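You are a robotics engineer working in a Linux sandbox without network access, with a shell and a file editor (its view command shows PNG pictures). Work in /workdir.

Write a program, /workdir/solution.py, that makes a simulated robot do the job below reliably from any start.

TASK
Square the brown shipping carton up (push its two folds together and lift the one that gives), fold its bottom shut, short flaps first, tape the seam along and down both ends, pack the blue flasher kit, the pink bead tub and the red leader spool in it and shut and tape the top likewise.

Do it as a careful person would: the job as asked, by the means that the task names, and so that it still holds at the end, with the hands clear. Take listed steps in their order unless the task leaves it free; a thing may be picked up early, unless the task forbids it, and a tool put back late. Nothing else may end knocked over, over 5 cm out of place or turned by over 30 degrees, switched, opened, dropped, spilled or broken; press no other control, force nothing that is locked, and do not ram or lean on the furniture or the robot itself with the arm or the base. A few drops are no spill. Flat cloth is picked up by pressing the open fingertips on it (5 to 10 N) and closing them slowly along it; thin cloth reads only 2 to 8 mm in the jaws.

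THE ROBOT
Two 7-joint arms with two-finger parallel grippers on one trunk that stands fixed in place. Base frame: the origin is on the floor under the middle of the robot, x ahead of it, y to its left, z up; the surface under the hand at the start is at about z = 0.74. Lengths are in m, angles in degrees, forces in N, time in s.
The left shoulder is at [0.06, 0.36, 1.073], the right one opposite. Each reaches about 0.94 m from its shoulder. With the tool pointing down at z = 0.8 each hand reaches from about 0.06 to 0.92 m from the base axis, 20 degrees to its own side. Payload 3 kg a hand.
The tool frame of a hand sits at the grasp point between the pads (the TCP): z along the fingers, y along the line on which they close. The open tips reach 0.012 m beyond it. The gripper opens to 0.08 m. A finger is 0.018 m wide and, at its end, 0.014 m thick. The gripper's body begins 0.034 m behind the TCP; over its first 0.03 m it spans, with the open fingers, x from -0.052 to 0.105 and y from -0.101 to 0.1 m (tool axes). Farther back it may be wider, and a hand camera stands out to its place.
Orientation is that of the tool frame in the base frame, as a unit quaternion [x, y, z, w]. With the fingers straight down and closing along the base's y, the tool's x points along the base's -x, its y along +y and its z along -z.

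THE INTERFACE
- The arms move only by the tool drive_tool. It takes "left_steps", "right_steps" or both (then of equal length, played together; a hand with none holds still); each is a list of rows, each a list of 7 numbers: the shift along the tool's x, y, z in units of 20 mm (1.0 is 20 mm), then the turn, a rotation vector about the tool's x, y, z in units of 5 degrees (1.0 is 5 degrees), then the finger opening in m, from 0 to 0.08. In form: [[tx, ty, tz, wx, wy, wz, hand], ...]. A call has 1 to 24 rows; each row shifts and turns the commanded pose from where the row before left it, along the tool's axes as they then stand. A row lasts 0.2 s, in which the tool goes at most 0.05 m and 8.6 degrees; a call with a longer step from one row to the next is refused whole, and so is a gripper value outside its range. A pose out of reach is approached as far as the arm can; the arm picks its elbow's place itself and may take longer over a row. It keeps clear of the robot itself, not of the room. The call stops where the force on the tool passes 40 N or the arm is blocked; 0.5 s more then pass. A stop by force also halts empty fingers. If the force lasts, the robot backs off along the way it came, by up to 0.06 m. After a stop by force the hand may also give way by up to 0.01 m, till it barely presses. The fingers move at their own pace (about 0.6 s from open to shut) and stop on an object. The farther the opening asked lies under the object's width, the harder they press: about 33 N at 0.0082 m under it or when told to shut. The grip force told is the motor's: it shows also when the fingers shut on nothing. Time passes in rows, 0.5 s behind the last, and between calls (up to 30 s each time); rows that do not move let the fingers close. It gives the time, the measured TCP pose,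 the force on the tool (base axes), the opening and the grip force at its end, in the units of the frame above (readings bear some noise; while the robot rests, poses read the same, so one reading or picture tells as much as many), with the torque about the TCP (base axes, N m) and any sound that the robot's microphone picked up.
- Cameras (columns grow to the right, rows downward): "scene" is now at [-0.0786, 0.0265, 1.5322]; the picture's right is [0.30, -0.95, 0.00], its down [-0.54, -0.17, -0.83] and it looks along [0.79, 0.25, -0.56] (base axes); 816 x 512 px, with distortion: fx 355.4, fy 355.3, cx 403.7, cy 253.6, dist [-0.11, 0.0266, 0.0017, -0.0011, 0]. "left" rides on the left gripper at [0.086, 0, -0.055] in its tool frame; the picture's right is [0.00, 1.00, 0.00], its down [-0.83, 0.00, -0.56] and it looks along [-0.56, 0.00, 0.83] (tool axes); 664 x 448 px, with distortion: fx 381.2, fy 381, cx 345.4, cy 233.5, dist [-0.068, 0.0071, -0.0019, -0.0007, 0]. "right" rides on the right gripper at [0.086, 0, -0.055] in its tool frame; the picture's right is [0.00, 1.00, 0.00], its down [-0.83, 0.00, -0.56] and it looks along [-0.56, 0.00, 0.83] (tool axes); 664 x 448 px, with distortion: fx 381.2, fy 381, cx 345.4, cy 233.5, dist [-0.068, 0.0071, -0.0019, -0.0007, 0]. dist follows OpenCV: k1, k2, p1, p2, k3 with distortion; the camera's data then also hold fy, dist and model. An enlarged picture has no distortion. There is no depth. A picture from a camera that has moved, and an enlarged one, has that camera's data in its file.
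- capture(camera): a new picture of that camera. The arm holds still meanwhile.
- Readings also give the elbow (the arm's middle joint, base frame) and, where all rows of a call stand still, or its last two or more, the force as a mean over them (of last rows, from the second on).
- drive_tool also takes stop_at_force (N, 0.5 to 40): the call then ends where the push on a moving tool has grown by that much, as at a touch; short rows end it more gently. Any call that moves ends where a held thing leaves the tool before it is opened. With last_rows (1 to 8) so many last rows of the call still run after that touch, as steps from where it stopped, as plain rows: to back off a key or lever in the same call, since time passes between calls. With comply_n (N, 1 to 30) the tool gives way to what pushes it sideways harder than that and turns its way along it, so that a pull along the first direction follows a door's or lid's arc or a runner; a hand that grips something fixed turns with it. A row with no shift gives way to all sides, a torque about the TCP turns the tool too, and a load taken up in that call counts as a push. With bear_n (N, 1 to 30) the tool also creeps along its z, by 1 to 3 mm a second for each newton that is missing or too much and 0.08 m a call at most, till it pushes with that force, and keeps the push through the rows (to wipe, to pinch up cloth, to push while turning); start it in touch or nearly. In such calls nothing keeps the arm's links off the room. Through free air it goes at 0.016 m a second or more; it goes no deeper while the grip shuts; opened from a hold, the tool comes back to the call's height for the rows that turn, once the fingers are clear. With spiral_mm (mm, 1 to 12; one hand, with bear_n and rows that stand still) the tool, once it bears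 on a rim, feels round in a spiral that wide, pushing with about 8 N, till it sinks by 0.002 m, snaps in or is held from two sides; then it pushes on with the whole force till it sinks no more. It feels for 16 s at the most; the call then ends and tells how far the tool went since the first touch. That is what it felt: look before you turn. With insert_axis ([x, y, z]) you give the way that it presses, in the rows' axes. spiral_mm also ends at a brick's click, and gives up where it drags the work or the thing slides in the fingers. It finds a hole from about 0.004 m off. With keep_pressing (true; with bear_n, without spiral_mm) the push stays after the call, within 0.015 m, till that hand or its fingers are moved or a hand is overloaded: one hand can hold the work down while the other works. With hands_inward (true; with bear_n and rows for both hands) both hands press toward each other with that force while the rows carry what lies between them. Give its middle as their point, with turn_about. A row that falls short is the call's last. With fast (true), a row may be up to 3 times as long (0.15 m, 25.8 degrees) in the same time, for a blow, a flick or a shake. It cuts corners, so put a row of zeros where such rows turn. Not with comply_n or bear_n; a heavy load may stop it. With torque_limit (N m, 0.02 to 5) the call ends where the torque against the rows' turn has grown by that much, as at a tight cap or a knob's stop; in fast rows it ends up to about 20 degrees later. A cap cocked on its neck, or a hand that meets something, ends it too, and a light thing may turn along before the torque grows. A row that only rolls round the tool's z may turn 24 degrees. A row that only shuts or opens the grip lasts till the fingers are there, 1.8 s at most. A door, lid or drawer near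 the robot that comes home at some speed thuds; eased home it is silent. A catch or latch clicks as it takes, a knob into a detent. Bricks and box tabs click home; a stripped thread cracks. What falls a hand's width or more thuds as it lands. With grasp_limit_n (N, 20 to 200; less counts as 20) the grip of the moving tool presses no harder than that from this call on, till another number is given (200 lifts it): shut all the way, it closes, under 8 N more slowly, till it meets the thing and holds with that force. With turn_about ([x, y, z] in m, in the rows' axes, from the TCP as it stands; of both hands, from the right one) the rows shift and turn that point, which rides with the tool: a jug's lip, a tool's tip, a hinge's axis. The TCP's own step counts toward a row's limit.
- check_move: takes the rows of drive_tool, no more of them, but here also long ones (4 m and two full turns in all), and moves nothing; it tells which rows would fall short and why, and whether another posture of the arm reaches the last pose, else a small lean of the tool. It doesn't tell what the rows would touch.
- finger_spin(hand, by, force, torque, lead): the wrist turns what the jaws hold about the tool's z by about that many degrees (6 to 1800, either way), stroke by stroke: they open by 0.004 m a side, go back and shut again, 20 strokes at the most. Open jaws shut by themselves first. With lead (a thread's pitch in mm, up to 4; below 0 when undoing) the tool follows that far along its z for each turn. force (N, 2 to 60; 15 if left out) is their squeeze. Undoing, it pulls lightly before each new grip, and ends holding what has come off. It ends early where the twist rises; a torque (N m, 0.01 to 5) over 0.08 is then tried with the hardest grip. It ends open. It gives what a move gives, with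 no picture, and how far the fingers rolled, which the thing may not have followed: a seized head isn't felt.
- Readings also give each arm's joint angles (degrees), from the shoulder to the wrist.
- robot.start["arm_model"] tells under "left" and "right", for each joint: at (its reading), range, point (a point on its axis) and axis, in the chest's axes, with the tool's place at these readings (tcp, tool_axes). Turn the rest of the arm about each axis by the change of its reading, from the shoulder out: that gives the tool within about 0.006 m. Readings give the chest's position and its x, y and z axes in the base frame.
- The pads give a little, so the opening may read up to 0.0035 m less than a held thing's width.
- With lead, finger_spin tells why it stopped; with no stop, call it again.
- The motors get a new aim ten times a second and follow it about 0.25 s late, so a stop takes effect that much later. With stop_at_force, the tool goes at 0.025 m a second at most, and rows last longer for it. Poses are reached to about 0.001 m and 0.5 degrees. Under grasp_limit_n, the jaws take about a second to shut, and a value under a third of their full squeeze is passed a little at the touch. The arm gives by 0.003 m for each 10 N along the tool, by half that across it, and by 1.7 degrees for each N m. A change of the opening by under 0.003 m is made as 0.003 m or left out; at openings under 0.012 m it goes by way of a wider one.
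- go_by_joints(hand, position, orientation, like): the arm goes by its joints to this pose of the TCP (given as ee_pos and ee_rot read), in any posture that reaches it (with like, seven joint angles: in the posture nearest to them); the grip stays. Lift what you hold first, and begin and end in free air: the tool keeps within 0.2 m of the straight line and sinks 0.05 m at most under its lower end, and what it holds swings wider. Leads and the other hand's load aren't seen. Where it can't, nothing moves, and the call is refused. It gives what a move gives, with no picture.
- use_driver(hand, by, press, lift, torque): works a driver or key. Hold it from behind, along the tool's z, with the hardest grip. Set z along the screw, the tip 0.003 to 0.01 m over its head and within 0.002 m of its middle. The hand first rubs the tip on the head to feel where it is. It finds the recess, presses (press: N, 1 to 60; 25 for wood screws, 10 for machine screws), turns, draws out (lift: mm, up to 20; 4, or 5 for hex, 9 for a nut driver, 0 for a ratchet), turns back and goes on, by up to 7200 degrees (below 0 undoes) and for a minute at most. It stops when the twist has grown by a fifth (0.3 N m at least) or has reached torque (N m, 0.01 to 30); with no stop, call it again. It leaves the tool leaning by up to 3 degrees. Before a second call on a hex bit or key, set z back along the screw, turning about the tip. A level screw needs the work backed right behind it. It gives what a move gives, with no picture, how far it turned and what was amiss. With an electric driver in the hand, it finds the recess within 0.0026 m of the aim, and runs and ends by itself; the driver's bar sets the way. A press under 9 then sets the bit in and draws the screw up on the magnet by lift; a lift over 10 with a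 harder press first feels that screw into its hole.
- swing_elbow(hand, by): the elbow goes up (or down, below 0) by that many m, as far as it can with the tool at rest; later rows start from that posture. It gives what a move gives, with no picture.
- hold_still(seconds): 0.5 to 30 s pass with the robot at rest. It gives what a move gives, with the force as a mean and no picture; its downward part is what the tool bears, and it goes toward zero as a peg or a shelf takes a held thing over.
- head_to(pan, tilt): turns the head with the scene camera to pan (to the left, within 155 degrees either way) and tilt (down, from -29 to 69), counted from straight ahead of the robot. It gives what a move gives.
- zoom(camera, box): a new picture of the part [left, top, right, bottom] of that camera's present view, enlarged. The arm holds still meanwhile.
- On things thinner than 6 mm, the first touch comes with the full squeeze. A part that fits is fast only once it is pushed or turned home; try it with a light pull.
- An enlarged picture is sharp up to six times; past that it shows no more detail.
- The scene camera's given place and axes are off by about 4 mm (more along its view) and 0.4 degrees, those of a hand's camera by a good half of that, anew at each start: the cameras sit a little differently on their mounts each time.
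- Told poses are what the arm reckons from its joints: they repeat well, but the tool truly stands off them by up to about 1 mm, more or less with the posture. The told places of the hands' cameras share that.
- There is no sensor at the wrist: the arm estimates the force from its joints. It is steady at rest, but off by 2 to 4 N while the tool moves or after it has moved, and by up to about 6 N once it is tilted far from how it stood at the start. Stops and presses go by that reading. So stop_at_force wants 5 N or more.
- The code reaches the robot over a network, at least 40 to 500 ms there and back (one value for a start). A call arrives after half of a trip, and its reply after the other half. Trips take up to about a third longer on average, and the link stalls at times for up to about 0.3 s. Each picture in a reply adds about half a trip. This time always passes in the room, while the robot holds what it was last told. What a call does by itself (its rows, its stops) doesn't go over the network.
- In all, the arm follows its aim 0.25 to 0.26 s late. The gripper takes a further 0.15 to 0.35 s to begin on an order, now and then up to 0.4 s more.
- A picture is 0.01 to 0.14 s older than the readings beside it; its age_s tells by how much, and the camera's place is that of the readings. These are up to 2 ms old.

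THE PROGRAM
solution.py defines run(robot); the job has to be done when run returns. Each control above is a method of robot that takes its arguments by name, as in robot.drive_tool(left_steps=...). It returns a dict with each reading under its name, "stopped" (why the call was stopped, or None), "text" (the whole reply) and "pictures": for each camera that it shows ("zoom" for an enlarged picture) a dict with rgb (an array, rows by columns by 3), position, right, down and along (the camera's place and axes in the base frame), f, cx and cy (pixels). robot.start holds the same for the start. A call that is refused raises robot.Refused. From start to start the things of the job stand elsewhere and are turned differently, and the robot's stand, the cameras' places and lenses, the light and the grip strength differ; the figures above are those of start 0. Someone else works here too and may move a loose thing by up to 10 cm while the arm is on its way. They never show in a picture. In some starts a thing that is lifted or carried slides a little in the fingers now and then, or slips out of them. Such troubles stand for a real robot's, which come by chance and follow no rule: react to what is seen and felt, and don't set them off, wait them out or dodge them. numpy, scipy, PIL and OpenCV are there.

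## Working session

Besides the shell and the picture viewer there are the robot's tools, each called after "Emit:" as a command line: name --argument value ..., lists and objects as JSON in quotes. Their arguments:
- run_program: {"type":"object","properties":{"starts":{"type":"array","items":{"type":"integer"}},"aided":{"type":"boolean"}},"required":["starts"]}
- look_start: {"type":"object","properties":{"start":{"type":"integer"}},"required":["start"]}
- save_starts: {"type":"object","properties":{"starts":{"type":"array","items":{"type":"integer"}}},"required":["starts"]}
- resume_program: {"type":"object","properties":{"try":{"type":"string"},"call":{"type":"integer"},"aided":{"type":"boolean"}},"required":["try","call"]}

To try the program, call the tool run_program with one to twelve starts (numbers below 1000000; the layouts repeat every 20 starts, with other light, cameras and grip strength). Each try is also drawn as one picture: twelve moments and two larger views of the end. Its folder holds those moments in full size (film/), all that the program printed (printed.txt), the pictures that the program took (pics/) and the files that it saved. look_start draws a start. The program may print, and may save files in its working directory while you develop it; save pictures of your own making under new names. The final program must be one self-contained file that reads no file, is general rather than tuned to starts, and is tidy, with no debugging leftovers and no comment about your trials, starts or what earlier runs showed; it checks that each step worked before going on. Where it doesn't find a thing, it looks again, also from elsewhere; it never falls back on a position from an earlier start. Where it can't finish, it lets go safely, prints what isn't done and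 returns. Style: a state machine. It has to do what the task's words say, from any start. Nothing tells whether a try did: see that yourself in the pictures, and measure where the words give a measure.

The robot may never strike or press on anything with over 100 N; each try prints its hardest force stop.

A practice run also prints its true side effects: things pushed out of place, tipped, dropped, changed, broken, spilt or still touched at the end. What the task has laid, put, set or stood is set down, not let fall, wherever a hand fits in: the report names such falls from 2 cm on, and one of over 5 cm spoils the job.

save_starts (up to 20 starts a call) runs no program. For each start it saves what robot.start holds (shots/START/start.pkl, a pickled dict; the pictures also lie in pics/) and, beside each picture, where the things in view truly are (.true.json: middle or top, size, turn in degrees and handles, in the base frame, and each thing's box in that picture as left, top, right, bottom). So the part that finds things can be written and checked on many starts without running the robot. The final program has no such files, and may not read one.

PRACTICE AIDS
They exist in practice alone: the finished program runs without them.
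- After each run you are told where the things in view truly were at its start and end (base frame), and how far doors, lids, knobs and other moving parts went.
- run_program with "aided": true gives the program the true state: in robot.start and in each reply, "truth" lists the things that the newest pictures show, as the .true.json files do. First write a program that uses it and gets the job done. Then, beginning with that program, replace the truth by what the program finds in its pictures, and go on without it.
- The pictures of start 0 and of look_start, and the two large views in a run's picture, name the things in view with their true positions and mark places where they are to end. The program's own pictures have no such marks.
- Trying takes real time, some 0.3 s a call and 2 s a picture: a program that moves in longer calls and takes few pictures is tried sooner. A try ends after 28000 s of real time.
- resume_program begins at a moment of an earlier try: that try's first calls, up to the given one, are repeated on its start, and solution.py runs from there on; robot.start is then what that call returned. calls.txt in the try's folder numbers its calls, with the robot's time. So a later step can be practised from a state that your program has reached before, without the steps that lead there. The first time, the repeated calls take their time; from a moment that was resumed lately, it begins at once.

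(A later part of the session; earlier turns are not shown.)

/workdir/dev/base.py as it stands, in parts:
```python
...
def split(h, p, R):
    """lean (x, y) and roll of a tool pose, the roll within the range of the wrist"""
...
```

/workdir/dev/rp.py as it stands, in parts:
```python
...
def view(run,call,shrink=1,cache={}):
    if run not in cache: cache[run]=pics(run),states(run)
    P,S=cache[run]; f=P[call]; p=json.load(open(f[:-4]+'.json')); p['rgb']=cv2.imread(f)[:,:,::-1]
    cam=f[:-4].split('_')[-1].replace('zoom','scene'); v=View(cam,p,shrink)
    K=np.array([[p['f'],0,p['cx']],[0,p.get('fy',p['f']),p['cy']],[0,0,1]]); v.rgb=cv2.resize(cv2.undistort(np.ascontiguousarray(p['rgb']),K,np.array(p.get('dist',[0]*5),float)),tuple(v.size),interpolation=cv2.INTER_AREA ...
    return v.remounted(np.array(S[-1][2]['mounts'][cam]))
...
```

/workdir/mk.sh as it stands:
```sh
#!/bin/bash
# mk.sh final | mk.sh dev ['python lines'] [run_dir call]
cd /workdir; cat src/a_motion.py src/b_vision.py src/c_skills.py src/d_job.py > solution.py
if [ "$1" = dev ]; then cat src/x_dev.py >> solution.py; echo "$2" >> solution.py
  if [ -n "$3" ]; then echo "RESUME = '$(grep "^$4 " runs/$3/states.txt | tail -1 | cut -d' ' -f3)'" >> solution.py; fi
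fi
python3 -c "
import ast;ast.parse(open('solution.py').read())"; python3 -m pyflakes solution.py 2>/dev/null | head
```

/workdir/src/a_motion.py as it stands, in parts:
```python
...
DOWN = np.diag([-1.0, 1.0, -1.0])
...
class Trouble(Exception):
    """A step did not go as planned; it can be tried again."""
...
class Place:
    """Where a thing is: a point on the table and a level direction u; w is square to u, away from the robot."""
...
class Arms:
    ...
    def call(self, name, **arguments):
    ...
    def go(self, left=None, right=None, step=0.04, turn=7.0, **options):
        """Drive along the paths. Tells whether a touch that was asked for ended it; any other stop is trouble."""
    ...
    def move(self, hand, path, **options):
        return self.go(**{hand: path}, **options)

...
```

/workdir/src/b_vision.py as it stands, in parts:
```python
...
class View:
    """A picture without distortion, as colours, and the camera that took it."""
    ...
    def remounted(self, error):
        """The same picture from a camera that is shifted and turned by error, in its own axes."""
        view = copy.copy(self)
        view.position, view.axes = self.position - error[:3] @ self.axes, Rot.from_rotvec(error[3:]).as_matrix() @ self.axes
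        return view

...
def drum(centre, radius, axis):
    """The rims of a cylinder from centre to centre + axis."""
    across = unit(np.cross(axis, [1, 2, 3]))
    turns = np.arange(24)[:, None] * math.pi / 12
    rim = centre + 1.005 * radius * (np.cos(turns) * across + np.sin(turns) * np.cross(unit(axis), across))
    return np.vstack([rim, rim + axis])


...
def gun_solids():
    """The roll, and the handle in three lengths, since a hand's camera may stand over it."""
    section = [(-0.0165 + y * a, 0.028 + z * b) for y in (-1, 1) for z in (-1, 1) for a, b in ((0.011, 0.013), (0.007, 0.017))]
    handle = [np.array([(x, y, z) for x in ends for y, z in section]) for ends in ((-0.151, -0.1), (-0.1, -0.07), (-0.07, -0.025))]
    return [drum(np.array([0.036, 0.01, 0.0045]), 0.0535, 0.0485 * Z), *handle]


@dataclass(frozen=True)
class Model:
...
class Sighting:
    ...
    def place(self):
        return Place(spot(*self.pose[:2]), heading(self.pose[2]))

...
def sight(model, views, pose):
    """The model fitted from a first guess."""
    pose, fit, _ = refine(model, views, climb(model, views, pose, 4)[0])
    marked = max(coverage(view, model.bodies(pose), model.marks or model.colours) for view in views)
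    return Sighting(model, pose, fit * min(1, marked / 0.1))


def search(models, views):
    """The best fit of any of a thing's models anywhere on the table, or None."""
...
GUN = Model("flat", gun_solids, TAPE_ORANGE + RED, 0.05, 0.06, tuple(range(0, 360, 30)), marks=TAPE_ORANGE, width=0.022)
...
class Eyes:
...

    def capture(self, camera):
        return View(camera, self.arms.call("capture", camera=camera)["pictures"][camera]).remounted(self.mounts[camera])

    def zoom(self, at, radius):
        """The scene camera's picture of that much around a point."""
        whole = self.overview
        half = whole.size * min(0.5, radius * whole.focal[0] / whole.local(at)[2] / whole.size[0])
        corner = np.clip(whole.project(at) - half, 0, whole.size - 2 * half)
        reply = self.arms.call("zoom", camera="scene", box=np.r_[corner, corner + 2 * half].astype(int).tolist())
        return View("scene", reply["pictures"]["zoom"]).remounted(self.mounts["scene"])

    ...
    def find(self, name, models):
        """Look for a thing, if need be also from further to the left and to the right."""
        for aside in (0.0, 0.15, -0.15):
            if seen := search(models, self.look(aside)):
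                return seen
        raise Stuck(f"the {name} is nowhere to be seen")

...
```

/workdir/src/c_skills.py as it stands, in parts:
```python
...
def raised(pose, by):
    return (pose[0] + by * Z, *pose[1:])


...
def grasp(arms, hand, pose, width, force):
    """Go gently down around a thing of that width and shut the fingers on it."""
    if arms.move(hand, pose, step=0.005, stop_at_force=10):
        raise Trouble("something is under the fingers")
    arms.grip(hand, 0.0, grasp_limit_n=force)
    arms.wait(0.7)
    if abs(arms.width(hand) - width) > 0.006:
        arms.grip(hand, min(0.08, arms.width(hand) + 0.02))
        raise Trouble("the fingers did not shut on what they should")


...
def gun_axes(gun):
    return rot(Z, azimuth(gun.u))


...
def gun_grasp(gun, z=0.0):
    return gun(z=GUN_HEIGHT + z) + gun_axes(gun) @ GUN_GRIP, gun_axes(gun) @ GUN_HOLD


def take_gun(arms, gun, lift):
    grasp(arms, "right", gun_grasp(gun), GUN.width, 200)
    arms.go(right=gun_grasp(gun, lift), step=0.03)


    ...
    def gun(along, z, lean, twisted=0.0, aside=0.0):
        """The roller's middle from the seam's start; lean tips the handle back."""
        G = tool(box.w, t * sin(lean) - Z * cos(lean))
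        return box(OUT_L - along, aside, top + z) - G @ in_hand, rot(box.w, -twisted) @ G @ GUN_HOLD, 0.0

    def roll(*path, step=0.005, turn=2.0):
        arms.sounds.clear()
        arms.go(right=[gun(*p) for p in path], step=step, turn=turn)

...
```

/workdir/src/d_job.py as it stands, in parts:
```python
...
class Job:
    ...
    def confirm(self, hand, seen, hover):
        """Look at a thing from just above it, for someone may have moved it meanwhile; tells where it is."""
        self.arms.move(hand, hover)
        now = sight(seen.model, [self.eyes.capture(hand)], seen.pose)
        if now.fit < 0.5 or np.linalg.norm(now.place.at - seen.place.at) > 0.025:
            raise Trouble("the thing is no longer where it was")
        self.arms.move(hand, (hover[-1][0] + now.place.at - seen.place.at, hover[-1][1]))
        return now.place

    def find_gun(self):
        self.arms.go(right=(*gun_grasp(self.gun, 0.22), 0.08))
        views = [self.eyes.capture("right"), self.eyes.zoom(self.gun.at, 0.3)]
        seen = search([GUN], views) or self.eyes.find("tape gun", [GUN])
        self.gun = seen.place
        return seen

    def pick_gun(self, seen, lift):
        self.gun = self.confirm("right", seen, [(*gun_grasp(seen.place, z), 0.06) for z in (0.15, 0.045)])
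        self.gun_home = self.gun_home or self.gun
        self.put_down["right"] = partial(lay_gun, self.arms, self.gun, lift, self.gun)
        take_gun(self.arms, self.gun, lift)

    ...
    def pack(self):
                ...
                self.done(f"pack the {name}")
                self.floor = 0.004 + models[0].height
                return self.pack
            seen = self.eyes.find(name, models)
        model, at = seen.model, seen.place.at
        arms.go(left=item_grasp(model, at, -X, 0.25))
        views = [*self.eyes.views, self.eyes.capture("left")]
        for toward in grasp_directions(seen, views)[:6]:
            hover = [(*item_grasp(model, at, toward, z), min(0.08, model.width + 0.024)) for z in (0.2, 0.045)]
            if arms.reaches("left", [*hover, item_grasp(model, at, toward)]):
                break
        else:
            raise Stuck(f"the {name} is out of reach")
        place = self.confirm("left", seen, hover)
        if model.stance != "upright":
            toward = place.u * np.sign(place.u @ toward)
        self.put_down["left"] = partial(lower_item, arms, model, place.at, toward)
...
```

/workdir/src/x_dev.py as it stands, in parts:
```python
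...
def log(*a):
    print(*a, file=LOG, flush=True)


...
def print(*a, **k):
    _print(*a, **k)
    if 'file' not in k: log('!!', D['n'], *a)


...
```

View /tmp/a.png

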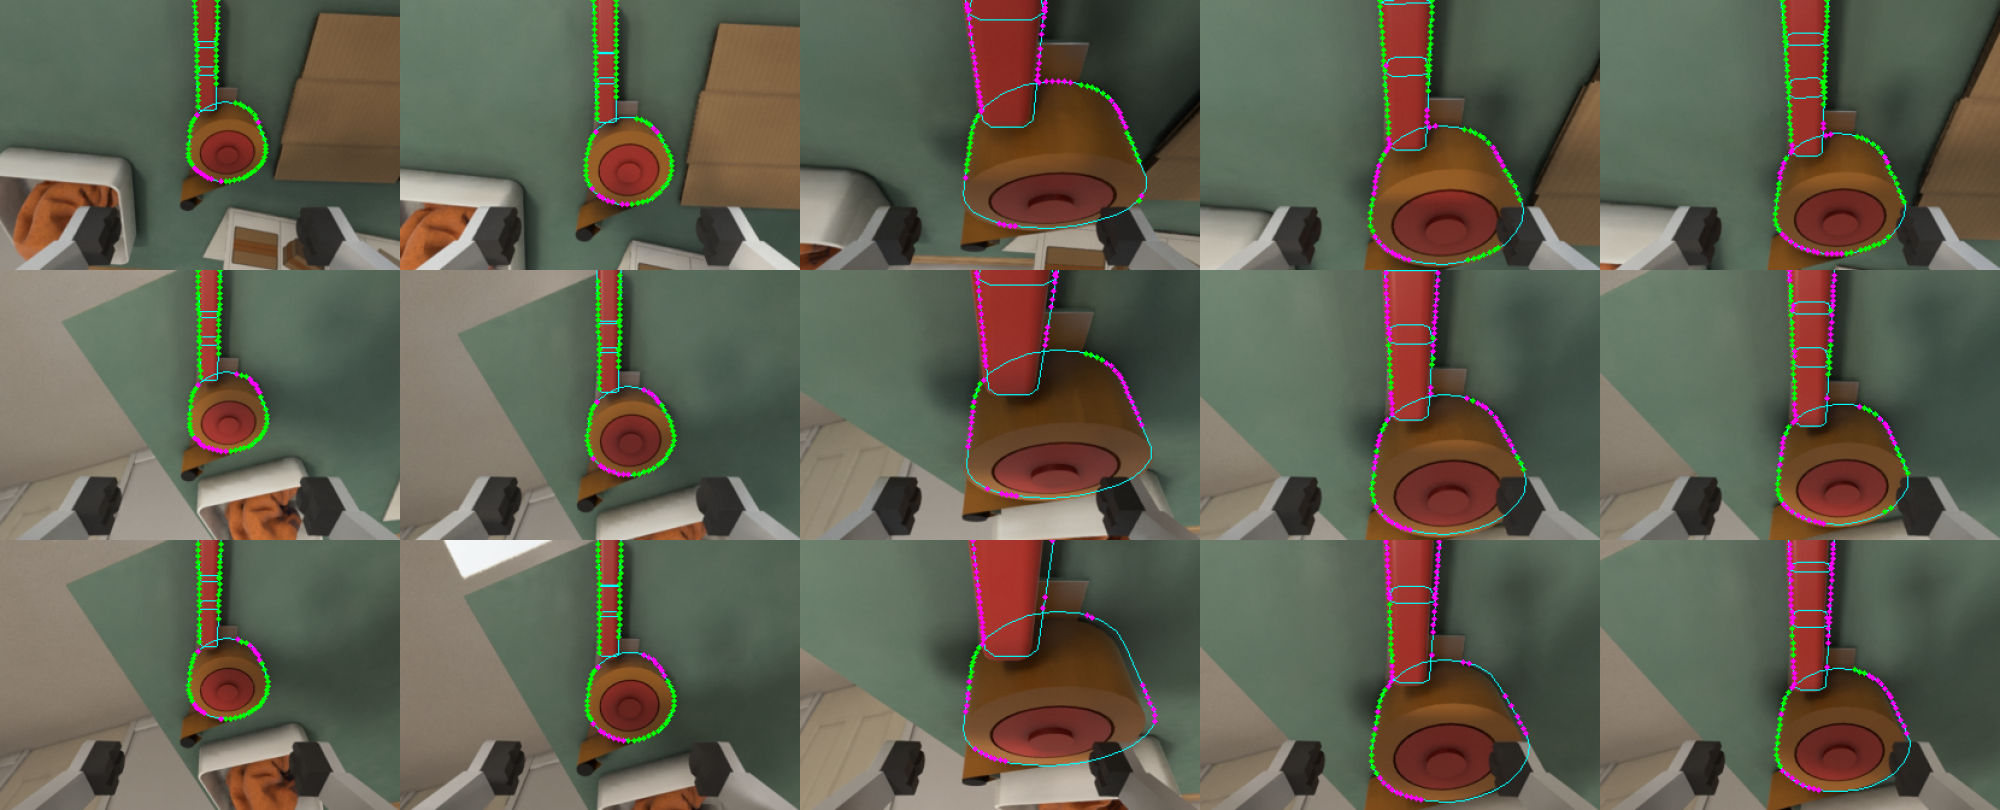

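```bash
cd /workdir; python3 - <<'EOF'
s=open('src/b_vision.py').read()
old=s[s.index('    """The roll, and the handle in three'):s.index("@dataclass(frozen=True)")]
s=s.replace(old,'''    """The roll and the handle."""
    section = [(-0.0165 + y * a, 0.028 + z * b) for y in (-1, 1) for z in (-1, 1) for a, b in ((0.011, 0.013), (0.007, 0.017))]
    return [drum(np.array([0.036, 0.01, 0.0045]), 0.0535, 0.0485 * Z), np.array([(x, y, z) for x in (-0.151, -0.025) for y, z in section])]


''')
s=s.replace('''    def capture(self, camera):
        return View(camera, self.arms.call("capture", camera=camera)["pictures"][camera]).remounted(self.mounts[camera])''',
'''    def capture(self, camera, shrink=1):
        """A new view; one from close by is shrunk, for the models are not true to a fraction of a millimetre."""
        return View(camera, self.arms.call("capture", camera=camera)["pictures"][camera], shrink).remounted(self.mounts[camera])''')
open('src/b_vision.py','w').write(s)
s=open('src/c_skills.py').read()
s=s.replace('''    if arms.move(hand, pose, step=0.005, stop_at_force=10):''','''    arms.move(hand, (*raised(pose, 0.04), min(0.08, width + 0.03)))
    if arms.move(hand, pose, step=0.005, stop_at_force=10):''')
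s=s.replace('''def take_gun(''','''def over_gun(gun, z):
    """The open hand upright over the handle, where its camera shows both handle and roll."""
    return gun_grasp(gun, z)[0], gun_axes(gun) @ DOWN, 0.08


def take_gun(''')
open('src/c_skills.py','w').write(s)
s=open('src/d_job.py').read()
s=s.replace('''        now = sight(seen.model, [self.eyes.capture(hand)], seen.pose)
        if now.fit < 0.5 or np.linalg.norm(now.place.at - seen.place.at) > 0.025:
            raise Trouble("the thing is no longer where it was")
        self.arms.move(hand, (hover[-1][0] + now.place.at - seen.place.at, hover[-1][1]))
''','''        now = sight(seen.model, [self.eyes.capture(hand, 3)], seen.pose)
        if now.fit < 0.55 or np.linalg.norm(now.place.at - seen.place.at) > 0.025:
            raise Trouble("the thing is no longer where it was")
''')
s=s.replace('''        self.arms.go(right=(*gun_grasp(self.gun, 0.22), 0.08))
        views = [self.eyes.capture("right"), self.eyes.zoom(self.gun.at, 0.3)]
        seen = search([GUN], views) or self.eyes.find("tape gun", [GUN])''','''        self.arms.go(right=over_gun(Place(self.gun(-0.03), self.gun.u), 0.22))
        seen = search([GUN], [self.eyes.capture("right", 2)]) or self.eyes.find("tape gun", [GUN])''')
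s=s.replace("[(*gun_grasp(seen.place, z), 0.06) for z in (0.15, 0.045)]","[over_gun(seen.place, z) for z in (0.18, 0.085)]")
s=s.replace("min(0.08, model.width + 0.024)) for z in (0.2, 0.045)]","0.08) for z in (0.2, 0.045)]")
open('src/d_job.py','w').write(s)
EOF
cat > lg.sh <<'EOF'
#!/bin/bash
# compact log of runs: only states, troubles and oddities
for r in /workdir/runs/$1*; do echo "== ${r##*/}"; awk '
$1=="--"{printf " %s",$2; if($2=="tape"||$2=="pack")printf "@%s",$5; next}
$1=="seen"{f=$(NF-1); if($3=="None")printf "(None)"; else if(f<0.72)printf "(%s %s)",$3,f; next}
$1=="close"{match($0,/\] [0-9.]+/); printf "(c%s)",substr($0,RSTART+2,RLENGTH-2); next}
$1=="!!"||$1=="stop"{printf "\n   %s\n",substr($0,1,300); next}
$1=="gaps"||$1=="bench"{printf " %s",$0; next}
/thud|crack|tear|knock/{printf "\n   %s\n",substr($0,1,160)}
END{print ""}' $r/log.txt; done
EOF
chmod +x lg.sh; ./mk.sh dev; cd dev; python3 - <<'EOF'
from rp import *
for r in sorted(x.split('/')[-1] for x in glob.glob('../runs/074_*')):
  for l in open('../runs/'+r+'/log.txt'):
    if l.startswith('  cand') and '-0.03 0.22' in l:
        s=search([GUN],[view(r,int(l.split()[1]),2)]); print(l.split()[-3:],s.pose*[1000,1000,1],'%.2f'%s.fit)
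EOF
```

```text
['0.625', '-0.404', '8.0'] [ 625.4 -404.2  367.9] 0.83
['0.541', '-0.627', '-20.0'] [ 542.  -628.1  -19.7] 0.78
['0.46', '-0.39', '10.0'] [ 461.7 -388.2   10.3] 0.80
['0.389', '-0.598', '-20.0'] [ 390.4 -597.9  340.2] 0.77
['0.488', '-0.431', '6.0'] [ 489.5 -433.4    6.3] 0.82
['0.443', '-0.633', '-20.0'] [ 444.8 -635.6  -20.1] 0.77
['0.57', '-0.35', '7.0'] [ 569.1 -349.6    7.4] 0.79
['0.494', '-0.62', '-20.0'] [ 494.3 -618.2  -19.9] 0.76
```

Emit:
run_program --starts '[0,15,5,6,7,9]' --aided true

```text
start 0: the program ran to its end; ended at 1027 s after 443 calls; force stops 0; side effects: none; picture: runs/075_start0/film.png
truly, at the start (base frame, m): brown shipping carton middle [0.587, -0.047, 0.742], turned -85.0 degrees; blue flasher kit middle [0.748, 0.19, 0.755], turned 27.0 degrees; brown shipping carton inside top [0.543, -0.051, 0.818], turned -85.0 degrees; pink bead tub middle [0.622, 0.13, 0.757], turned -90.0 degrees; red leader spool middle [0.499, 0.186, 0.756], turned -101.0 degrees; brown shipping carton back wall middle [0.6, -0.196, 0.751], turned to 178.0 degrees (shut 90.0, open 0.0); brown shipping carton back bottom flap middle [0.512, -0.204, 0.751], turned to 0.0 degrees (shut 90.0, open 0.0); brown shipping carton back top flap middle [0.689, -0.189, 0.751], turned to 0.0 degrees (shut 90.0, open 0.0); brown shipping carton front bottom flap middle [0.499, -0.055, 0.742], turned to 0.0 degrees (shut 90.0, open 0.0); brown shipping carton left wall middle [0.584, -0.012, 0.748], turned to 2.0 degrees (shut 90.0, open 0.0); brown shipping carton left bottom flap middle [0.5, -0.019, 0.748], turned to 0.0 degrees (shut 90.0, open 0.0); brown shipping carton front top flap middle [0.676, -0.039, 0.742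], turned to 0.0 degrees (shut 90.0, open 0.0); brown shipping carton left top flap middle [0.669, -0.005, 0.748], turned to 0.0 degrees (shut 90.0, open 0.0); red tape gun middle [0.625, -0.404, 0.769], turned 8.0 degrees; carton leaflet middle [0.955, -0.16, 0.873], turned -99.0 degrees
truly, at the end (base frame, m): brown shipping carton middle [0.587, -0.134, 0.792], turned -90.0 degrees; red tape gun middle [0.622, -0.407, 0.769], turned 7.0 degrees; brown shipping carton right top flap middle [0.509, -0.208, 0.839], turned to 90.0 degrees (shut 90.0, open 0.0); brown shipping carton right wall middle [0.509, -0.246, 0.792], turned to 89.2 degrees (shut 90.0, open 0.0); brown shipping carton left top flap middle [0.511, -0.061, 0.839], turned to 90.0 degrees (shut 90.0, open 0.0); brown shipping carton front top flap middle [0.548, -0.133, 0.843], turned to 90.3 degrees (shut 90.0, open 0.0); brown shipping carton back top flap middle [0.471, -0.135, 0.843], turned to 90.3 degrees (shut 90.0, open 0.0); brown shipping carton left wall middle [0.51, -0.022, 0.792], turned to 89.2 degrees (shut 90.0, open 0.0); brown shipping carton back wall middle [0.433, -0.135, 0.792], turned to 90.8 degrees (shut 90.0, open 0.0); brown shipping carton back bottom flap middle [0.471, -0.135, 0.742], turned to 90.0 degrees (shut 90.0, open 0.0); orange club t-shirt middle [0.839, -0.636, 0.779], its own corners (two of the hem, then the upper outer ends) [[0.743, -0.651, 0.746], [0.832, -0.669, 0.746], [0.912, -0.699, 0.745], [0.803, -0.554, 0.745]], the middle of its top edge [0.938, -0.599, 0.755], 21% lying open
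truly, parts that move: brown shipping carton back wall turns from 90 (shut) to 0 (open) degrees: 178 at the start, 45 to 178 on the way, 90.8 at the end; brown shipping carton back bottom flap turns from 90 (shut) to 0 (open) degrees: 0 at the start, 0 to 90.3 on the way, 90 at the end; brown shipping carton back top flap turns from 90 (shut) to 0 (open) degrees: 0 at the start, -88.3 to 90.3 on the way, 90.3 at the end; brown shipping carton front bottom flap turns from 90 (shut) to 0 (open) degrees: 0 at the start, 0 to 90.3 on the way, 90 at the end; brown shipping carton left wall turns from 90 (shut) to 0 (open) degrees: 2 at the start, 2 to 135 on the way, 89.2 at the end; brown shipping carton left bottom flap turns from 90 (shut) to 0 (open) degrees: 0 at the start, 0 to 109.6 on the way, 89.7 at the end; brown shipping carton front top flap turns from 90 (shut) to 0 (open) degrees: 0 at the start, -88 to 90.3 on the way, 90.3 at the end; brown shipping carton left top flap turns from 90 (shut) to 0 (open) degrees: 0 at the start, 0 to 109.2 on the way, 90 at the end
pack: the left hand does not reach
The carton is packed and taped.

start 15: the program ran to its end; ended at 1076 s after 470 calls; force stops 0; side effects: none; picture: runs/075_start15/film.png
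truly, at the start (base frame, m): blue flasher kit middle [0.646, 0.173, 0.755], turned -111.0 degrees; brown shipping carton inside top [0.479, -0.038, 0.818], turned -93.0 degrees; pink bead tub middle [0.552, 0.199, 0.757], turned -81.0 degrees; red leader spool middle [0.389, 0.128, 0.756], turned -87.0 degrees; brown shipping carton back wall middle [0.516, -0.19, 0.751], turned to 178.0 degrees (shut 90.0, open 0.0); brown shipping carton back bottom flap middle [0.427, -0.186, 0.751], turned to 0.0 degrees (shut 90.0, open 0.0); brown shipping carton back top flap middle [0.605, -0.194, 0.751], turned to 0.0 degrees (shut 90.0, open 0.0); brown shipping carton front bottom flap middle [0.435, -0.036, 0.742], turned to 0.0 degrees (shut 90.0, open 0.0); brown shipping carton left wall middle [0.525, -0.005, 0.748], turned to 2.0 degrees (shut 90.0, open 0.0); brown shipping carton front top flap middle [0.612, -0.044, 0.742], turned to 0.0 degrees (shut 90.0, open 0.0); brown shipping carton left bottom flap middle [0.44, -0.001, 0.748], turned to 0.0 degrees (shut 90.0, open 0.0); brown shipping carton left top flap middle [0.61, -0.009, 0.748], turned to 0.0 degrees (shut 90.0, open 0.0); red tape gun middle [0.488, -0.431, 0.769], turned 6.0 degrees; mug middle [0.92, 0.4, 0.787], turned 130.0 degrees
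truly, at the end (base frame, m): brown shipping carton middle [0.48, -0.291, 0.792], turned -163.0 degrees; pink bead tub middle [0.446, -0.188, 0.79], turned -153.0 degrees; red leader spool middle [0.466, -0.245, 0.789], turned 24.0 degrees; brown shipping carton left top flap middle [0.528, -0.196, 0.841], turned to 87.1 degrees (shut 90.0, open 0.0); brown shipping carton back top flap middle [0.444, -0.173, 0.866], turned to 52.3 degrees (shut 90.0, open 0.0); brown shipping carton front top flap middle [0.471, -0.262, 0.866], turned to 52.2 degrees (shut 90.0, open 0.0); brown shipping carton left wall middle [0.565, -0.185, 0.792], turned to 90.0 degrees (shut 90.0, open 0.0); red tape gun middle [0.487, -0.435, 0.769], turned 6.0 degrees; brown shipping carton right top flap middle [0.387, -0.239, 0.841], turned to 87.1 degrees (shut 90.0, open 0.0); brown shipping carton back wall middle [0.435, -0.144, 0.792], turned to 90.0 degrees (shut 90.0, open 0.0); brown shipping carton right wall middle [0.351, -0.25, 0.792], turned to 90.0 degrees (shut 90.0, open 0.0); brown shipping carton left bottom flap middle [0.528, -0.196, 0.745], turned to 89.7 degrees (shut 90.0, open 0.0); carton leaflet middle [0.875, -0.047, 0.873], turned -92.0 degrees
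truly, parts that move: brown shipping carton back wall turns from 90 (shut) to 0 (open) degrees: 178 at the start, 45 to 178 on the way, 90 at the end; brown shipping carton back bottom flap turns from 90 (shut) to 0 (open) degrees: 0 at the start, 0 to 90.3 on the way, 90 at the end; brown shipping carton back top flap turns from 90 (shut) to 0 (open) degrees: 0 at the start, -86.2 to 90.3 on the way, 52.3 at the end; brown shipping carton front bottom flap turns from 90 (shut) to 0 (open) degrees: 0 at the start, 0 to 90.4 on the way, 90 at the end; brown shipping carton left wall turns from 90 (shut) to 0 (open) degrees: 2 at the start, 2 to 135 on the way, 90 at the end; brown shipping carton front top flap turns from 90 (shut) to 0 (open) degrees: 0 at the start, -88.2 to 90.3 on the way, 52.2 at the end; brown shipping carton left bottom flap turns from 90 (shut) to 0 (open) degrees: 0 at the start, 0 to 111.4 on the way, 89.7 at the end; brown shipping carton left top flap turns from 90 (shut) to 0 (open) degrees: 0 at the start, 0 to 108.2 on the way, 87.1 at the end
tape: stopped in row 3 (right hand): the arm was blocked (upper arm on the other arm); the commanded pose is now the measured one
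turn_for_tape: the right hand does not reach
turn_for_tape: the right hand does not reach
turn_for_tape: the right hand does not reach
turn_for_tape: the right hand does not reach
turn_for_tape: the right hand does not reach
turn_for_tape: the right hand does not reach
turn_for_tape: the right hand does not reach
Giving up: turn_for_tape keeps failing
Not done: tape the top

start 5: the program ran to its end; ended at 997 s after 436 calls; force stops 0; side effects: none; picture: runs/075_start5/film.png
truly, at the start (base frame, m): brown shipping carton middle [0.52, 0.004, 0.742], turned -93.0 degrees; blue flasher kit middle [0.695, 0.195, 0.755], turned 153.0 degrees; brown shipping carton inside top [0.475, 0.007, 0.818], turned -93.0 degrees; pink bead tub middle [0.58, 0.211, 0.757], turned -99.0 degrees; red leader spool middle [0.451, 0.188, 0.756], turned -83.0 degrees; brown shipping carton back top flap middle [0.599, -0.151, 0.751], turned to 0.0 degrees (shut 90.0, open 0.0); brown shipping carton back wall middle [0.51, -0.146, 0.751], turned to 178.0 degrees (shut 90.0, open 0.0); brown shipping carton front top flap middle [0.608, -0.001, 0.742], turned to 0.0 degrees (shut 90.0, open 0.0); brown shipping carton back bottom flap middle [0.422, -0.14, 0.751], turned to 0.0 degrees (shut 90.0, open 0.0); brown shipping carton left top flap middle [0.606, 0.034, 0.748], turned to 0.0 degrees (shut 90.0, open 0.0); brown shipping carton left wall middle [0.522, 0.039, 0.748], turned to 2.0 degrees (shut 90.0, open 0.0); red tape gun middle [0.575, -0.359, 0.769], turned 4.0 degrees; carton leaflet middle [0.868, -0.16, 0.873], turned -85.0 degrees; brown shipping carton front bottom flap middle [0.431, 0.009, 0.742], turned to 0.0 degrees (shut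 90.0, open 0.0); brown shipping carton left bottom flap middle [0.437, 0.044, 0.748], turned to 0.0 degrees (shut 90.0, open 0.0)
truly, at the end (base frame, m): brown shipping carton middle [0.542, -0.089, 0.792], turned -89.0 degrees; red tape gun middle [0.575, -0.359, 0.769], turned 4.0 degrees; brown shipping carton right top flap middle [0.466, -0.163, 0.839], turned to 90.0 degrees (shut 90.0, open 0.0); brown shipping carton right wall middle [0.466, -0.201, 0.792], turned to 90.0 degrees (shut 90.0, open 0.0); brown shipping carton left top flap middle [0.464, -0.016, 0.839], turned to 90.0 degrees (shut 90.0, open 0.0); brown shipping carton front top flap middle [0.504, -0.089, 0.843], turned to 90.3 degrees (shut 90.0, open 0.0); brown shipping carton back top flap middle [0.427, -0.09, 0.843], turned to 90.3 degrees (shut 90.0, open 0.0); brown shipping carton left wall middle [0.464, 0.022, 0.792], turned to 90.0 degrees (shut 90.0, open 0.0); brown shipping carton back wall middle [0.388, -0.09, 0.792], turned to 90.0 degrees (shut 90.0, open 0.0); orange club t-shirt middle [0.789, -0.586, 0.779], its own corners (two of the hem, then the upper outer ends) [[0.692, -0.602, 0.746], [0.781, -0.619, 0.746], [0.862, -0.65, 0.745], [0.753, -0.505, 0.745]], the middle of its top edge [0.888, -0.549, 0.755], 21% lying open
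truly, parts that move: brown shipping carton back top flap turns from 90 (shut) to 0 (open) degrees: 0 at the start, -88.7 to 90.3 on the way, 90.3 at the end; brown shipping carton back wall turns from 90 (shut) to 0 (open) degrees: 178 at the start, 45 to 178 on the way, 90 at the end; brown shipping carton front top flap turns from 90 (shut) to 0 (open) degrees: 0 at the start, -88.1 to 90.3 on the way, 90.3 at the end; brown shipping carton back bottom flap turns from 90 (shut) to 0 (open) degrees: 0 at the start, 0 to 90.3 on the way, 90 at the end; brown shipping carton left top flap turns from 90 (shut) to 0 (open) degrees: 0 at the start, 0 to 107.7 on the way, 90 at the end; brown shipping carton left wall turns from 90 (shut) to 0 (open) degrees: 2 at the start, 2 to 135 on the way, 90 at the end; brown shipping carton front bottom flap turns from 90 (shut) to 0 (open) degrees: 0 at the start, 0 to 90.3 on the way, 90 at the end; brown shipping carton left bottom flap turns from 90 (shut) to 0 (open) degrees: 0 at the start, 0 to 116.6 on the way, 89.7 at the end
The carton is packed and taped.

start 6: the program ran to its end; ended at 930 s after 440 calls; force stops 0; side effects: none; picture: runs/075_start6/film.png
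truly, at the start (base frame, m): brown shipping carton middle [0.565, -0.046, 0.742], turned -83.0 degrees; blue flasher kit middle [0.658, 0.241, 0.755], turned -80.0 degrees; brown shipping carton inside top [0.521, -0.052, 0.818], turned -83.0 degrees; pink bead tub middle [0.589, 0.123, 0.757], turned -71.0 degrees; red leader spool middle [0.471, 0.183, 0.756], turned -94.0 degrees; brown shipping carton back top flap middle [0.672, -0.183, 0.751], turned to 0.0 degrees (shut 90.0, open 0.0); brown shipping carton back wall middle [0.584, -0.195, 0.751], turned to 178.0 degrees (shut 90.0, open 0.0); brown shipping carton front top flap middle [0.654, -0.035, 0.742], turned to 0.0 degrees (shut 90.0, open 0.0); brown shipping carton left top flap middle [0.645, 0.0, 0.748], turned to 0.0 degrees (shut 90.0, open 0.0); carton leaflet middle [0.887, -0.024, 0.873], turned -102.0 degrees; brown shipping carton left wall middle [0.561, -0.011, 0.748], turned to 2.0 degrees (shut 90.0, open 0.0); brown shipping carton back bottom flap middle [0.496, -0.206, 0.751], turned to 0.0 degrees (shut 90.0, open 0.0); brown shipping carton front bottom flap middle [0.477, -0.057, 0.742], turned to 0.0 degrees (shut 90.0, open 0.0); red tape gun middle [0.567, -0.396, 0.769], turned 11.0 degrees; brown shipping carton left bottom flap middle [0.477, -0.022, 0.748], turned to 0.0 degrees (shut 90.0, open 0.0)
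truly, at the end (base frame, m): brown shipping carton middle [0.537, -0.127, 0.792], turned -90.0 degrees; red tape gun middle [0.569, -0.396, 0.769], turned 11.0 degrees; brown shipping carton right top flap middle [0.46, -0.201, 0.839], turned to 90.0 degrees (shut 90.0, open 0.0); brown shipping carton right wall middle [0.46, -0.239, 0.792], turned to 89.9 degrees (shut 90.0, open 0.0); brown shipping carton left top flap middle [0.46, -0.053, 0.839], turned to 90.0 degrees (shut 90.0, open 0.0); brown shipping carton front top flap middle [0.499, -0.127, 0.843], turned to 90.3 degrees (shut 90.0, open 0.0); brown shipping carton left wall middle [0.459, -0.015, 0.792], turned to 89.9 degrees (shut 90.0, open 0.0); brown shipping carton back top flap middle [0.421, -0.127, 0.843], turned to 90.3 degrees (shut 90.0, open 0.0); brown shipping carton back wall middle [0.383, -0.127, 0.792], turned to 90.1 degrees (shut 90.0, open 0.0)
truly, parts that move: brown shipping carton back top flap turns from 90 (shut) to 0 (open) degrees: 0 at the start, -88.2 to 90.3 on the way, 90.3 at the end; brown shipping carton back wall turns from 90 (shut) to 0 (open) degrees: 178 at the start, 45 to 178 on the way, 90.1 at the end; brown shipping carton front top flap turns from 90 (shut) to 0 (open) degrees: 0 at the start, -87.6 to 90.3 on the way, 90.3 at the end; brown shipping carton left top flap turns from 90 (shut) to 0 (open) degrees: 0 at the start, 0 to 110.1 on the way, 90 at the end; brown shipping carton left wall turns from 90 (shut) to 0 (open) degrees: 2 at the start, 2 to 135 on the way, 89.9 at the end; brown shipping carton back bottom flap turns from 90 (shut) to 0 (open) degrees: 0 at the start, 0 to 90.3 on the way, 90 at the end; brown shipping carton front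 bottom flap turns from 90 (shut) to 0 (open) degrees: 0 at the start, 0 to 90.3 on the way, 90 at the end; brown shipping carton left bottom flap turns from 90 (shut) to 0 (open) degrees: 0 at the start, 0 to 109.6 on the way, 89.7 at the end
The carton is packed and taped.

start 7: the program ran to its end; ended at 1005 s after 447 calls; force stops 0; side effects: none; picture: runs/075_start7/film.png
truly, at the start (base frame, m): brown shipping carton middle [0.567, 0.052, 0.742], turned -97.0 degrees; blue flasher kit middle [0.745, 0.254, 0.755], turned 178.0 degrees; brown shipping carton inside top [0.522, 0.058, 0.818], turned -97.0 degrees; pink bead tub middle [0.63, 0.285, 0.757], turned -80.0 degrees; red leader spool middle [0.513, 0.234, 0.756], turned -96.0 degrees; brown shipping carton back top flap middle [0.637, -0.107, 0.751], turned to 0.0 degrees (shut 90.0, open 0.0); red tape gun middle [0.624, -0.322, 0.769], turned 11.0 degrees; brown shipping carton back wall middle [0.549, -0.096, 0.751], turned to 178.0 degrees (shut 90.0, open 0.0); brown shipping carton back bottom flap middle [0.461, -0.086, 0.751], turned to 0.0 degrees (shut 90.0, open 0.0); brown shipping carton front top flap middle [0.655, 0.042, 0.742], turned to 0.0 degrees (shut 90.0, open 0.0); brown shipping carton left top flap middle [0.655, 0.077, 0.748], turned to 0.0 degrees (shut 90.0, open 0.0); brown shipping carton left wall middle [0.571, 0.087, 0.748], turned to 2.0 degrees (shut 90.0, open 0.0); carton leaflet middle [0.968, -0.011, 0.873], turned -79.0 degrees; brown shipping carton front bottom flap middle [0.478, 0.063, 0.742], turned to 0.0 degrees (shut 90.0, open 0.0); brown shipping carton left bottom flap middle [0.486, 0.097, 0.748], turned to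 0.0 degrees (shut 90.0, open 0.0)
truly, at the end (base frame, m): brown shipping carton middle [0.588, -0.052, 0.792], turned -90.0 degrees; red tape gun middle [0.625, -0.324, 0.769], turned 11.0 degrees; brown shipping carton right top flap middle [0.51, -0.125, 0.839], turned to 89.9 degrees (shut 90.0, open 0.0); brown shipping carton right wall middle [0.51, -0.164, 0.792], turned to 89.9 degrees (shut 90.0, open 0.0); brown shipping carton left top flap middle [0.511, 0.022, 0.839], turned to 89.9 degrees (shut 90.0, open 0.0); brown shipping carton front top flap middle [0.549, -0.052, 0.843], turned to 90.3 degrees (shut 90.0, open 0.0); brown shipping carton left wall middle [0.511, 0.06, 0.792], turned to 89.9 degrees (shut 90.0, open 0.0); brown shipping carton back top flap middle [0.472, -0.051, 0.843], turned to 90.3 degrees (shut 90.0, open 0.0); brown shipping carton back wall middle [0.434, -0.051, 0.792], turned to 90.1 degrees (shut 90.0, open 0.0); orange club t-shirt middle [0.839, -0.537, 0.779], its own corners (two of the hem, then the upper outer ends) [[0.743, -0.552, 0.747], [0.832, -0.57, 0.746], [0.913, -0.6, 0.745], [0.803, -0.455, 0.745]], the middle of its top edge [0.938, -0.5, 0.755], 21% lying open; brown shipping carton back bottom flap middle [0.472, -0.051, 0.742], turned to 90.0 degrees (shut 90.0, open 0.0)
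truly, parts that move: brown shipping carton back top flap turns from 90 (shut) to 0 (open) degrees: 0 at the start, -88.5 to 90.3 on the way, 90.3 at the end; brown shipping carton back wall turns from 90 (shut) to 0 (open) degrees: 178 at the start, 45 to 178 on the way, 90.1 at the end; brown shipping carton back bottom flap turns from 90 (shut) to 0 (open) degrees: 0 at the start, 0 to 90.3 on the way, 90 at the end; brown shipping carton front top flap turns from 90 (shut) to 0 (open) degrees: 0 at the start, -88.1 to 90.3 on the way, 90.3 at the end; brown shipping carton left top flap turns from 90 (shut) to 0 (open) degrees: 0 at the start, 0 to 111.9 on the way, 89.9 at the end; brown shipping carton left wall turns from 90 (shut) to 0 (open) degrees: 2 at the start, 2 to 135 on the way, 89.9 at the end; brown shipping carton front bottom flap turns from 90 (shut) to 0 (open) degrees: 0 at the start, 0 to 90.3 on the way, 90 at the end; brown shipping carton left bottom flap turns from 90 (shut) to 0 (open) degrees: 0 at the start, 0 to 112.9 on the way, 89.7 at the end
pack: the thing is no longer where it was
The carton is packed and taped.

start 9: the program ran to its end; ended at 95 s after 77 calls; force stops 0; side effects: none; picture: runs/075_start9/film.png
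truly, at the start (base frame, m): brown shipping carton middle [0.438, -0.003, 0.742], turned -94.0 degrees; blue flasher kit middle [0.59, 0.212, 0.755], turned -160.0 degrees; brown shipping carton inside top [0.393, 0.0, 0.818], turned -94.0 degrees; pink bead tub middle [0.455, 0.214, 0.757], turned -91.0 degrees; red leader spool middle [0.362, 0.245, 0.756], turned -86.0 degrees; brown shipping carton back top flap middle [0.517, -0.158, 0.751], turned to 0.0 degrees (shut 90.0, open 0.0); brown shipping carton back wall middle [0.429, -0.152, 0.751], turned to 178.0 degrees (shut 90.0, open 0.0); red tape gun middle [0.48, -0.342, 0.769], turned 13.0 degrees; carton leaflet middle [0.814, -0.107, 0.873], turned -105.0 degrees; brown shipping carton front top flap middle [0.527, -0.008, 0.742], turned to 0.0 degrees (shut 90.0, open 0.0); brown shipping carton left top flap middle [0.525, 0.027, 0.748], turned to 0.0 degrees (shut 90.0, open 0.0); brown shipping carton back bottom flap middle [0.34, -0.147, 0.751], turned to 0.0 degrees (shut 90.0, open 0.0); brown shipping carton left wall middle [0.44, 0.033, 0.748], turned to 2.0 degrees (shut 90.0, open 0.0); brown shipping carton front bottom flap middle [0.349, 0.003, 0.742], turned to 0.0 degrees (shut 90.0, open 0.0); brown shipping carton left bottom flap middle [0.355, 0.038, 0.748], turned to 0.0 degrees (shut 90.0, open 0.0)
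truly, at the end (base frame, m): brown shipping carton middle [0.438, -0.003, 0.742], turned -94.0 degrees; blue flasher kit middle [0.59, 0.212, 0.755], turned -160.0 degrees; brown shipping carton inside top [0.393, 0.0, 0.818], turned -94.0 degrees; pink bead tub middle [0.455, 0.214, 0.757], turned -91.0 degrees; red leader spool middle [0.362, 0.245, 0.756], turned -86.0 degrees; red tape gun middle [0.396, -0.565, 0.769], turned -20.0 degrees; orange club t-shirt middle [0.689, -0.586, 0.779], its own corners (two of the hem, then the upper outer ends) [[0.592, -0.602, 0.746], [0.681, -0.619, 0.746], [0.762, -0.65, 0.745], [0.653, -0.505, 0.745]], the middle of its top edge [0.788, -0.549, 0.755], 21% lying open; shirt basket middle [0.69, -0.59, 0.772], turned -90.0 degrees; brown shipping carton back bottom flap middle [0.34, -0.147, 0.751], turned to 0.0 degrees (shut 90.0, open 0.0); brown shipping carton back wall middle [0.429, -0.152, 0.751], turned to 178.0 degrees (shut 90.0, open 0.0)
truly, parts that move: brown shipping carton back top flap turns from 90 (shut) to 0 (open) degrees: 0 at the start, 0 to 0 on the way, 0 at the end; brown shipping carton back wall turns from 90 (shut) to 0 (open) degrees: 178 at the start, 178 to 178 on the way, 178 at the end; brown shipping carton front top flap turns from 90 (shut) to 0 (open) degrees: 0 at the start, 0 to 0 on the way, 0 at the end; brown shipping carton left top flap turns from 90 (shut) to 0 (open) degrees: 0 at the start, 0 to 0 on the way, 0 at the end; brown shipping carton back bottom flap turns from 90 (shut) to 0 (open) degrees: 0 at the start, 0 to 0 on the way, 0 at the end; brown shipping carton left wall turns from 90 (shut) to 0 (open) degrees: 2 at the start, 2 to 2 on the way, 2 at the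 end; brown shipping carton front bottom flap turns from 90 (shut) to 0 (open) degrees: 0 at the start, 0 to 0 on the way, 0 at the end; brown shipping carton left bottom flap turns from 90 (shut) to 0 (open) degrees: 0 at the start, 0 to 0 on the way, 0 at the end
make_room: the right hand does not reach
make_room: the right hand does not reach
make_room: the right hand does not reach
make_room: the right hand does not reach
make_room: the right hand does not reach
make_room: the right hand does not reach
make_room: the right hand does not reach
make_room: the right hand does not reach
make_room: the right hand does not reach
Giving up: make_room keeps failing
return_gun: the right hand does not reach
return_gun: the right hand does not reach
return_gun: the right hand does not reach
return_gun: the right hand does not reach
return_gun: the right hand does not reach
return_gun: the right hand does not reach
return_gun: the right hand does not reach
return_gun: the right hand does not reach
return_gun: the right hand does not reach
Giving up: return_gun keeps failing
Not done: square the carton up; fold the bottom shut; tape the bottom; pack the blue flasher kit; pack the pink bead tub; pack the red leader spool; fold the top shut; tape the top; put the tape gun back
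```

```bash
cd /workdir; ./lg.sh 075 | cut -c1-420 | awk '/does not reach|out of reach/{n++; if(n>9 && n%6) next} {print}' | head -70
```

```text
== 075_start0
 survey   bench [ 0.39  -0.78   0.102] make_room(c0.82) make_room draw_out draw_out open_up open_up square stand_up stand_up fold_short fold_long fold_long turn_for_tape turn_for_tape tape@129(c0.82) lay_gun_aside lay_gun_aside turn_back turn_back check_tape   gaps [0. 0. 0.] lay_down lay_down set_upright set_upright spread spread pack@232
     stop 233 pack:1310  ['left hand out of reach, approached as far as the arm can: row 14 (row 14: the arm is stretched; short by 0.004 m and 1.0 degrees)'] [ 3. -0. -1.] [-1.  0. -1.] [0.735 0.187 1.014] [ 0.51  -0.453  1.15 ]

   !! 233 pack: the left hand does not reach

     stop 234 let_go:1119  ['left hand out of reach, approached as far as the arm can: row 1 (row 1: the arm is stretched; short by 0.008 m and 0.0 degrees)'] [ 2. -0. -0.] [-1. -0. -2.] [0.734 0.186 1.017] [ 0.51  -0.455  1.16 ]

     stop 235 let_go:1120/rise:247  ['left hand out of reach, approached as far as the arm can: row 1 (row 1: the arm is stretched; short by 0.015 m and 0.0 degrees)'] [ 2. -0. -0.] [-1. -0. -1.] [0.733 0.187 1.023] [ 0.51  -0.455  1.159]
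 pack@235
     stop 236 pack:1301/carton:1123/find:650/look:638/rise:247  ['left hand out of reach, approached as far as the arm can: row 1 (row 1: the arm is stretched; short by 0.031 m and 0.0 degrees)'] [ 2. -1. -1.] [-1. -0. -0.] [0.731 0.186 1.029] [ 0.51  -0.455  1.159]

     stop 241 pack:1310  ['left hand out of reach, approached as far as the arm can: row 14 (row 14: the arm is stretched; short by 0.004 m and 1.0 degrees)'] [ 2.  0. -1.] [-1. -1.  0.] [0.734 0.186 1.015] [ 0.51  -0.455  1.16 ]
(c0.85)
     stop 252 pack:1324/lower_item:1038 stopped in row 17 (left hand): the force on the tool changed by as much as was asked; the commanded pose now l [] [ 1. -0. -1.] [-1.  0. -0.] [ 0.514 -0.166  0.768] [ 0.51  -0.455  1.16 ]
 pack@255(c0.85)
     stop 272 pack:1324/lower_item:1038 stopped in row 17 (left hand): the force on the tool changed by as much as was asked; the commanded pose now l [] [2. 0. 1.] [ 0. -1. -1.] [ 0.501 -0.168  0.801] [ 0.509 -0.455  1.16 ]
 pack@275(c0.89)
     stop 293 pack:1324/lower_item:1038 stopped in row 17 (left hand): the force on the tool changed by as much as was asked; the commanded pose now l [] [2. 3. 1.] [-0.  1. -1.] [ 0.548 -0.166  0.8  ] [ 0.509 -0.455  1.16 ]
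 pack@296 fold_short fold_long fold_long fold_long turn_for_tape turn_for_tape tape@366(c0.83) lay_gun_aside lay_gun_aside turn_back turn_back check_tape   gaps [0. 0. 0.] return_gun(c0.80) return_gun
   !! 443 The carton is packed and taped.

== 075_start15
 survey   bench [ 0.295 -0.785  0.096] make_room(c0.86) make_room draw_out draw_out draw_out open_up open_up square stand_up stand_up fold_short fold_long fold_long turn_for_tape turn_for_tape tape@138(c0.80) lay_gun_aside lay_gun_aside turn_back turn_back check_tape   gaps [0. 0. 0.] lay_down lay_down set_upright set_upright spread spread pack@241(c0.86)
     stop 253 pack:1324/lower_item:1038 stopped in row 17 (left hand): the force on the tool changed by as much as was asked; the commanded pose now l [] [ 1. -0.  0.] [-2. -1. -1.] [ 0.429 -0.184  0.768] [ 0.451 -0.475  1.15 ]
 pack@256(c0.82)
     stop 273 pack:1324/lower_item:1038 stopped in row 17 (left hand): the force on the tool changed by as much as was asked; the commanded pose now l [] [2. 0. 1.] [-3. -1.  0.] [ 0.418 -0.185  0.802] [ 0.45  -0.475  1.15 ]
 pack@276(c0.90)
     stop 294 pack:1324/lower_item:1038 stopped in row 17 (left hand): the force on the tool changed by as much as was asked; the commanded pose now l [] [-2.  1.  3.] [-3. -1.  0.] [ 0.464 -0.184  0.8  ] [ 0.451 -0.475  1.15 ]
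 pack@297 fold_short fold_long fold_long fold_long turn_for_tape turn_for_tape tape@367(c0.79)
     stop 383 tape:1241/tape_seam:979 stopped in row 3 (right hand): the arm was blocked (upper arm on the other arm); the commanded pose is now the [] [-2. -1.  9.] [-3. -1. -2.] [ 0.438 -0.225  0.858] [ 0.614 -0.102  0.969]

   !! 383 tape: stopped in row 3 (right hand): the arm was blocked (upper arm on the other arm); the commanded pose is now the measured one
 tape@390 turn_for_tape
     stop 397 turn_for_tape:1229/slide:810/carry:785  ['right hand out of reach, approached as far as the arm can: row 1 (row 1: joint 4 at its end (1 is at the shoulder); short by 0.008 m and 3.0 degrees)'] [1. 1. 1.] [-4. -1.  2.] [ 0.597 -0.162  0.908] [ 0.332 -0.305  0.913]

   !! 397 turn_for_tape: the right hand does not reach
 turn_for_tape
     stop 406 turn_for_tape:1229/slide:810/carry:785  ['right hand out of reach, approached as far as the arm can: row 1 (row 1: joint 4 at its end (1 is at the shoulder); short by 0.008 m and 3.0 degrees)'] [1. 1. 3.] [-3. -1.  2.] [ 0.597 -0.161  0.907] [ 0.333 -0.305  0.913]

 turn_for_tape

   !! 415 turn_for_tape: the right hand does not reach
 turn_for_tape

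 turn_for_tape

 turn_for_tape

   !! 442 turn_for_tape: the right hand does not reach
 turn_for_tape


   !! 453 Giving up: turn_for_tape keeps failing
 return_gun(c0.81) return_gun
   !! 470 Not done: tape the top

== 075_start5
 survey   bench [ 0.345 -0.73   0.146] make_room(c0.81) make_room draw_out draw_out open_up open_up square stand_up stand_up fold_short fold_long fold_long turn_for_tape turn_for_tape tape@129(c0.82) lay_gun_aside lay_gun_aside turn_back turn_back check_tape   gaps [0. 0. 0.] lay_down lay_down set_upright set_upright spread spread pack@232(c0.86)
     stop 244 pack:1324/lower_item:1038 stopped in row 17 (left hand): the force on the tool changed by as much as was asked; the commanded pose now l [] [ 0. -1. -1.] [ 0.  1. -0.] [ 0.471 -0.134  0.769] [ 0.465 -0.424  1.15 ]
 pack@247(c0.85) pack@267(c0.90)
     stop 285 pack:1324/lower_item:1038 stopped in row 17 (left hand): the force on the tool changed by as much as was asked; the commanded pose now l [] [-2.  2.  2.] [-0.  1.  0.] [ 0.508 -0.136  0.8  ] [ 0.465 -0.424  1.15 ]
 pack@288 fold_short fold_long fold_long fold_long turn_for_tape turn_for_tape tape@358(c0.81) lay_gun_aside lay_gun_aside turn_back turn_back check_tape   gaps [0. 0. 0.] return_gun(c0.81) return_gun
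   !! 436 The carton is packed and taped.

== 075_start6
 survey   bench [ 0.34  -0.775  0.096] make_room(None)(c0.81) make_room draw_out draw_out open_up open_up square stand_up stand_up fold_short fold_long fold_long turn_for_tape turn_for_tape tape@135(c0.82) lay_gun_aside lay_gun_aside turn_back turn_back check_tape   gaps [0. 0. 0.] lay_down lay_down set_upright set_upright spread spread pack@237(c0.89)
     stop 249 pack:1324/lower_item:1038 stopped in row 17 (left hand): the force on the tool changed by as much as was asked; the commanded pose now l [] [0. 0. 2.] [-2.  2.  1.] [ 0.432 -0.179  0.768] [ 0.46  -0.474  1.15 ]
 pack@252(c0.79)
     stop 269 pack:1324/lower_item:1038 stopped in row 17 (left hand): the force on the tool changed by as much as was asked; the commanded pose now l [] [-0.  2.  2.] [-2.  2. -0.] [ 0.419 -0.181  0.801] [ 0.46  -0.474  1.15 ]
```

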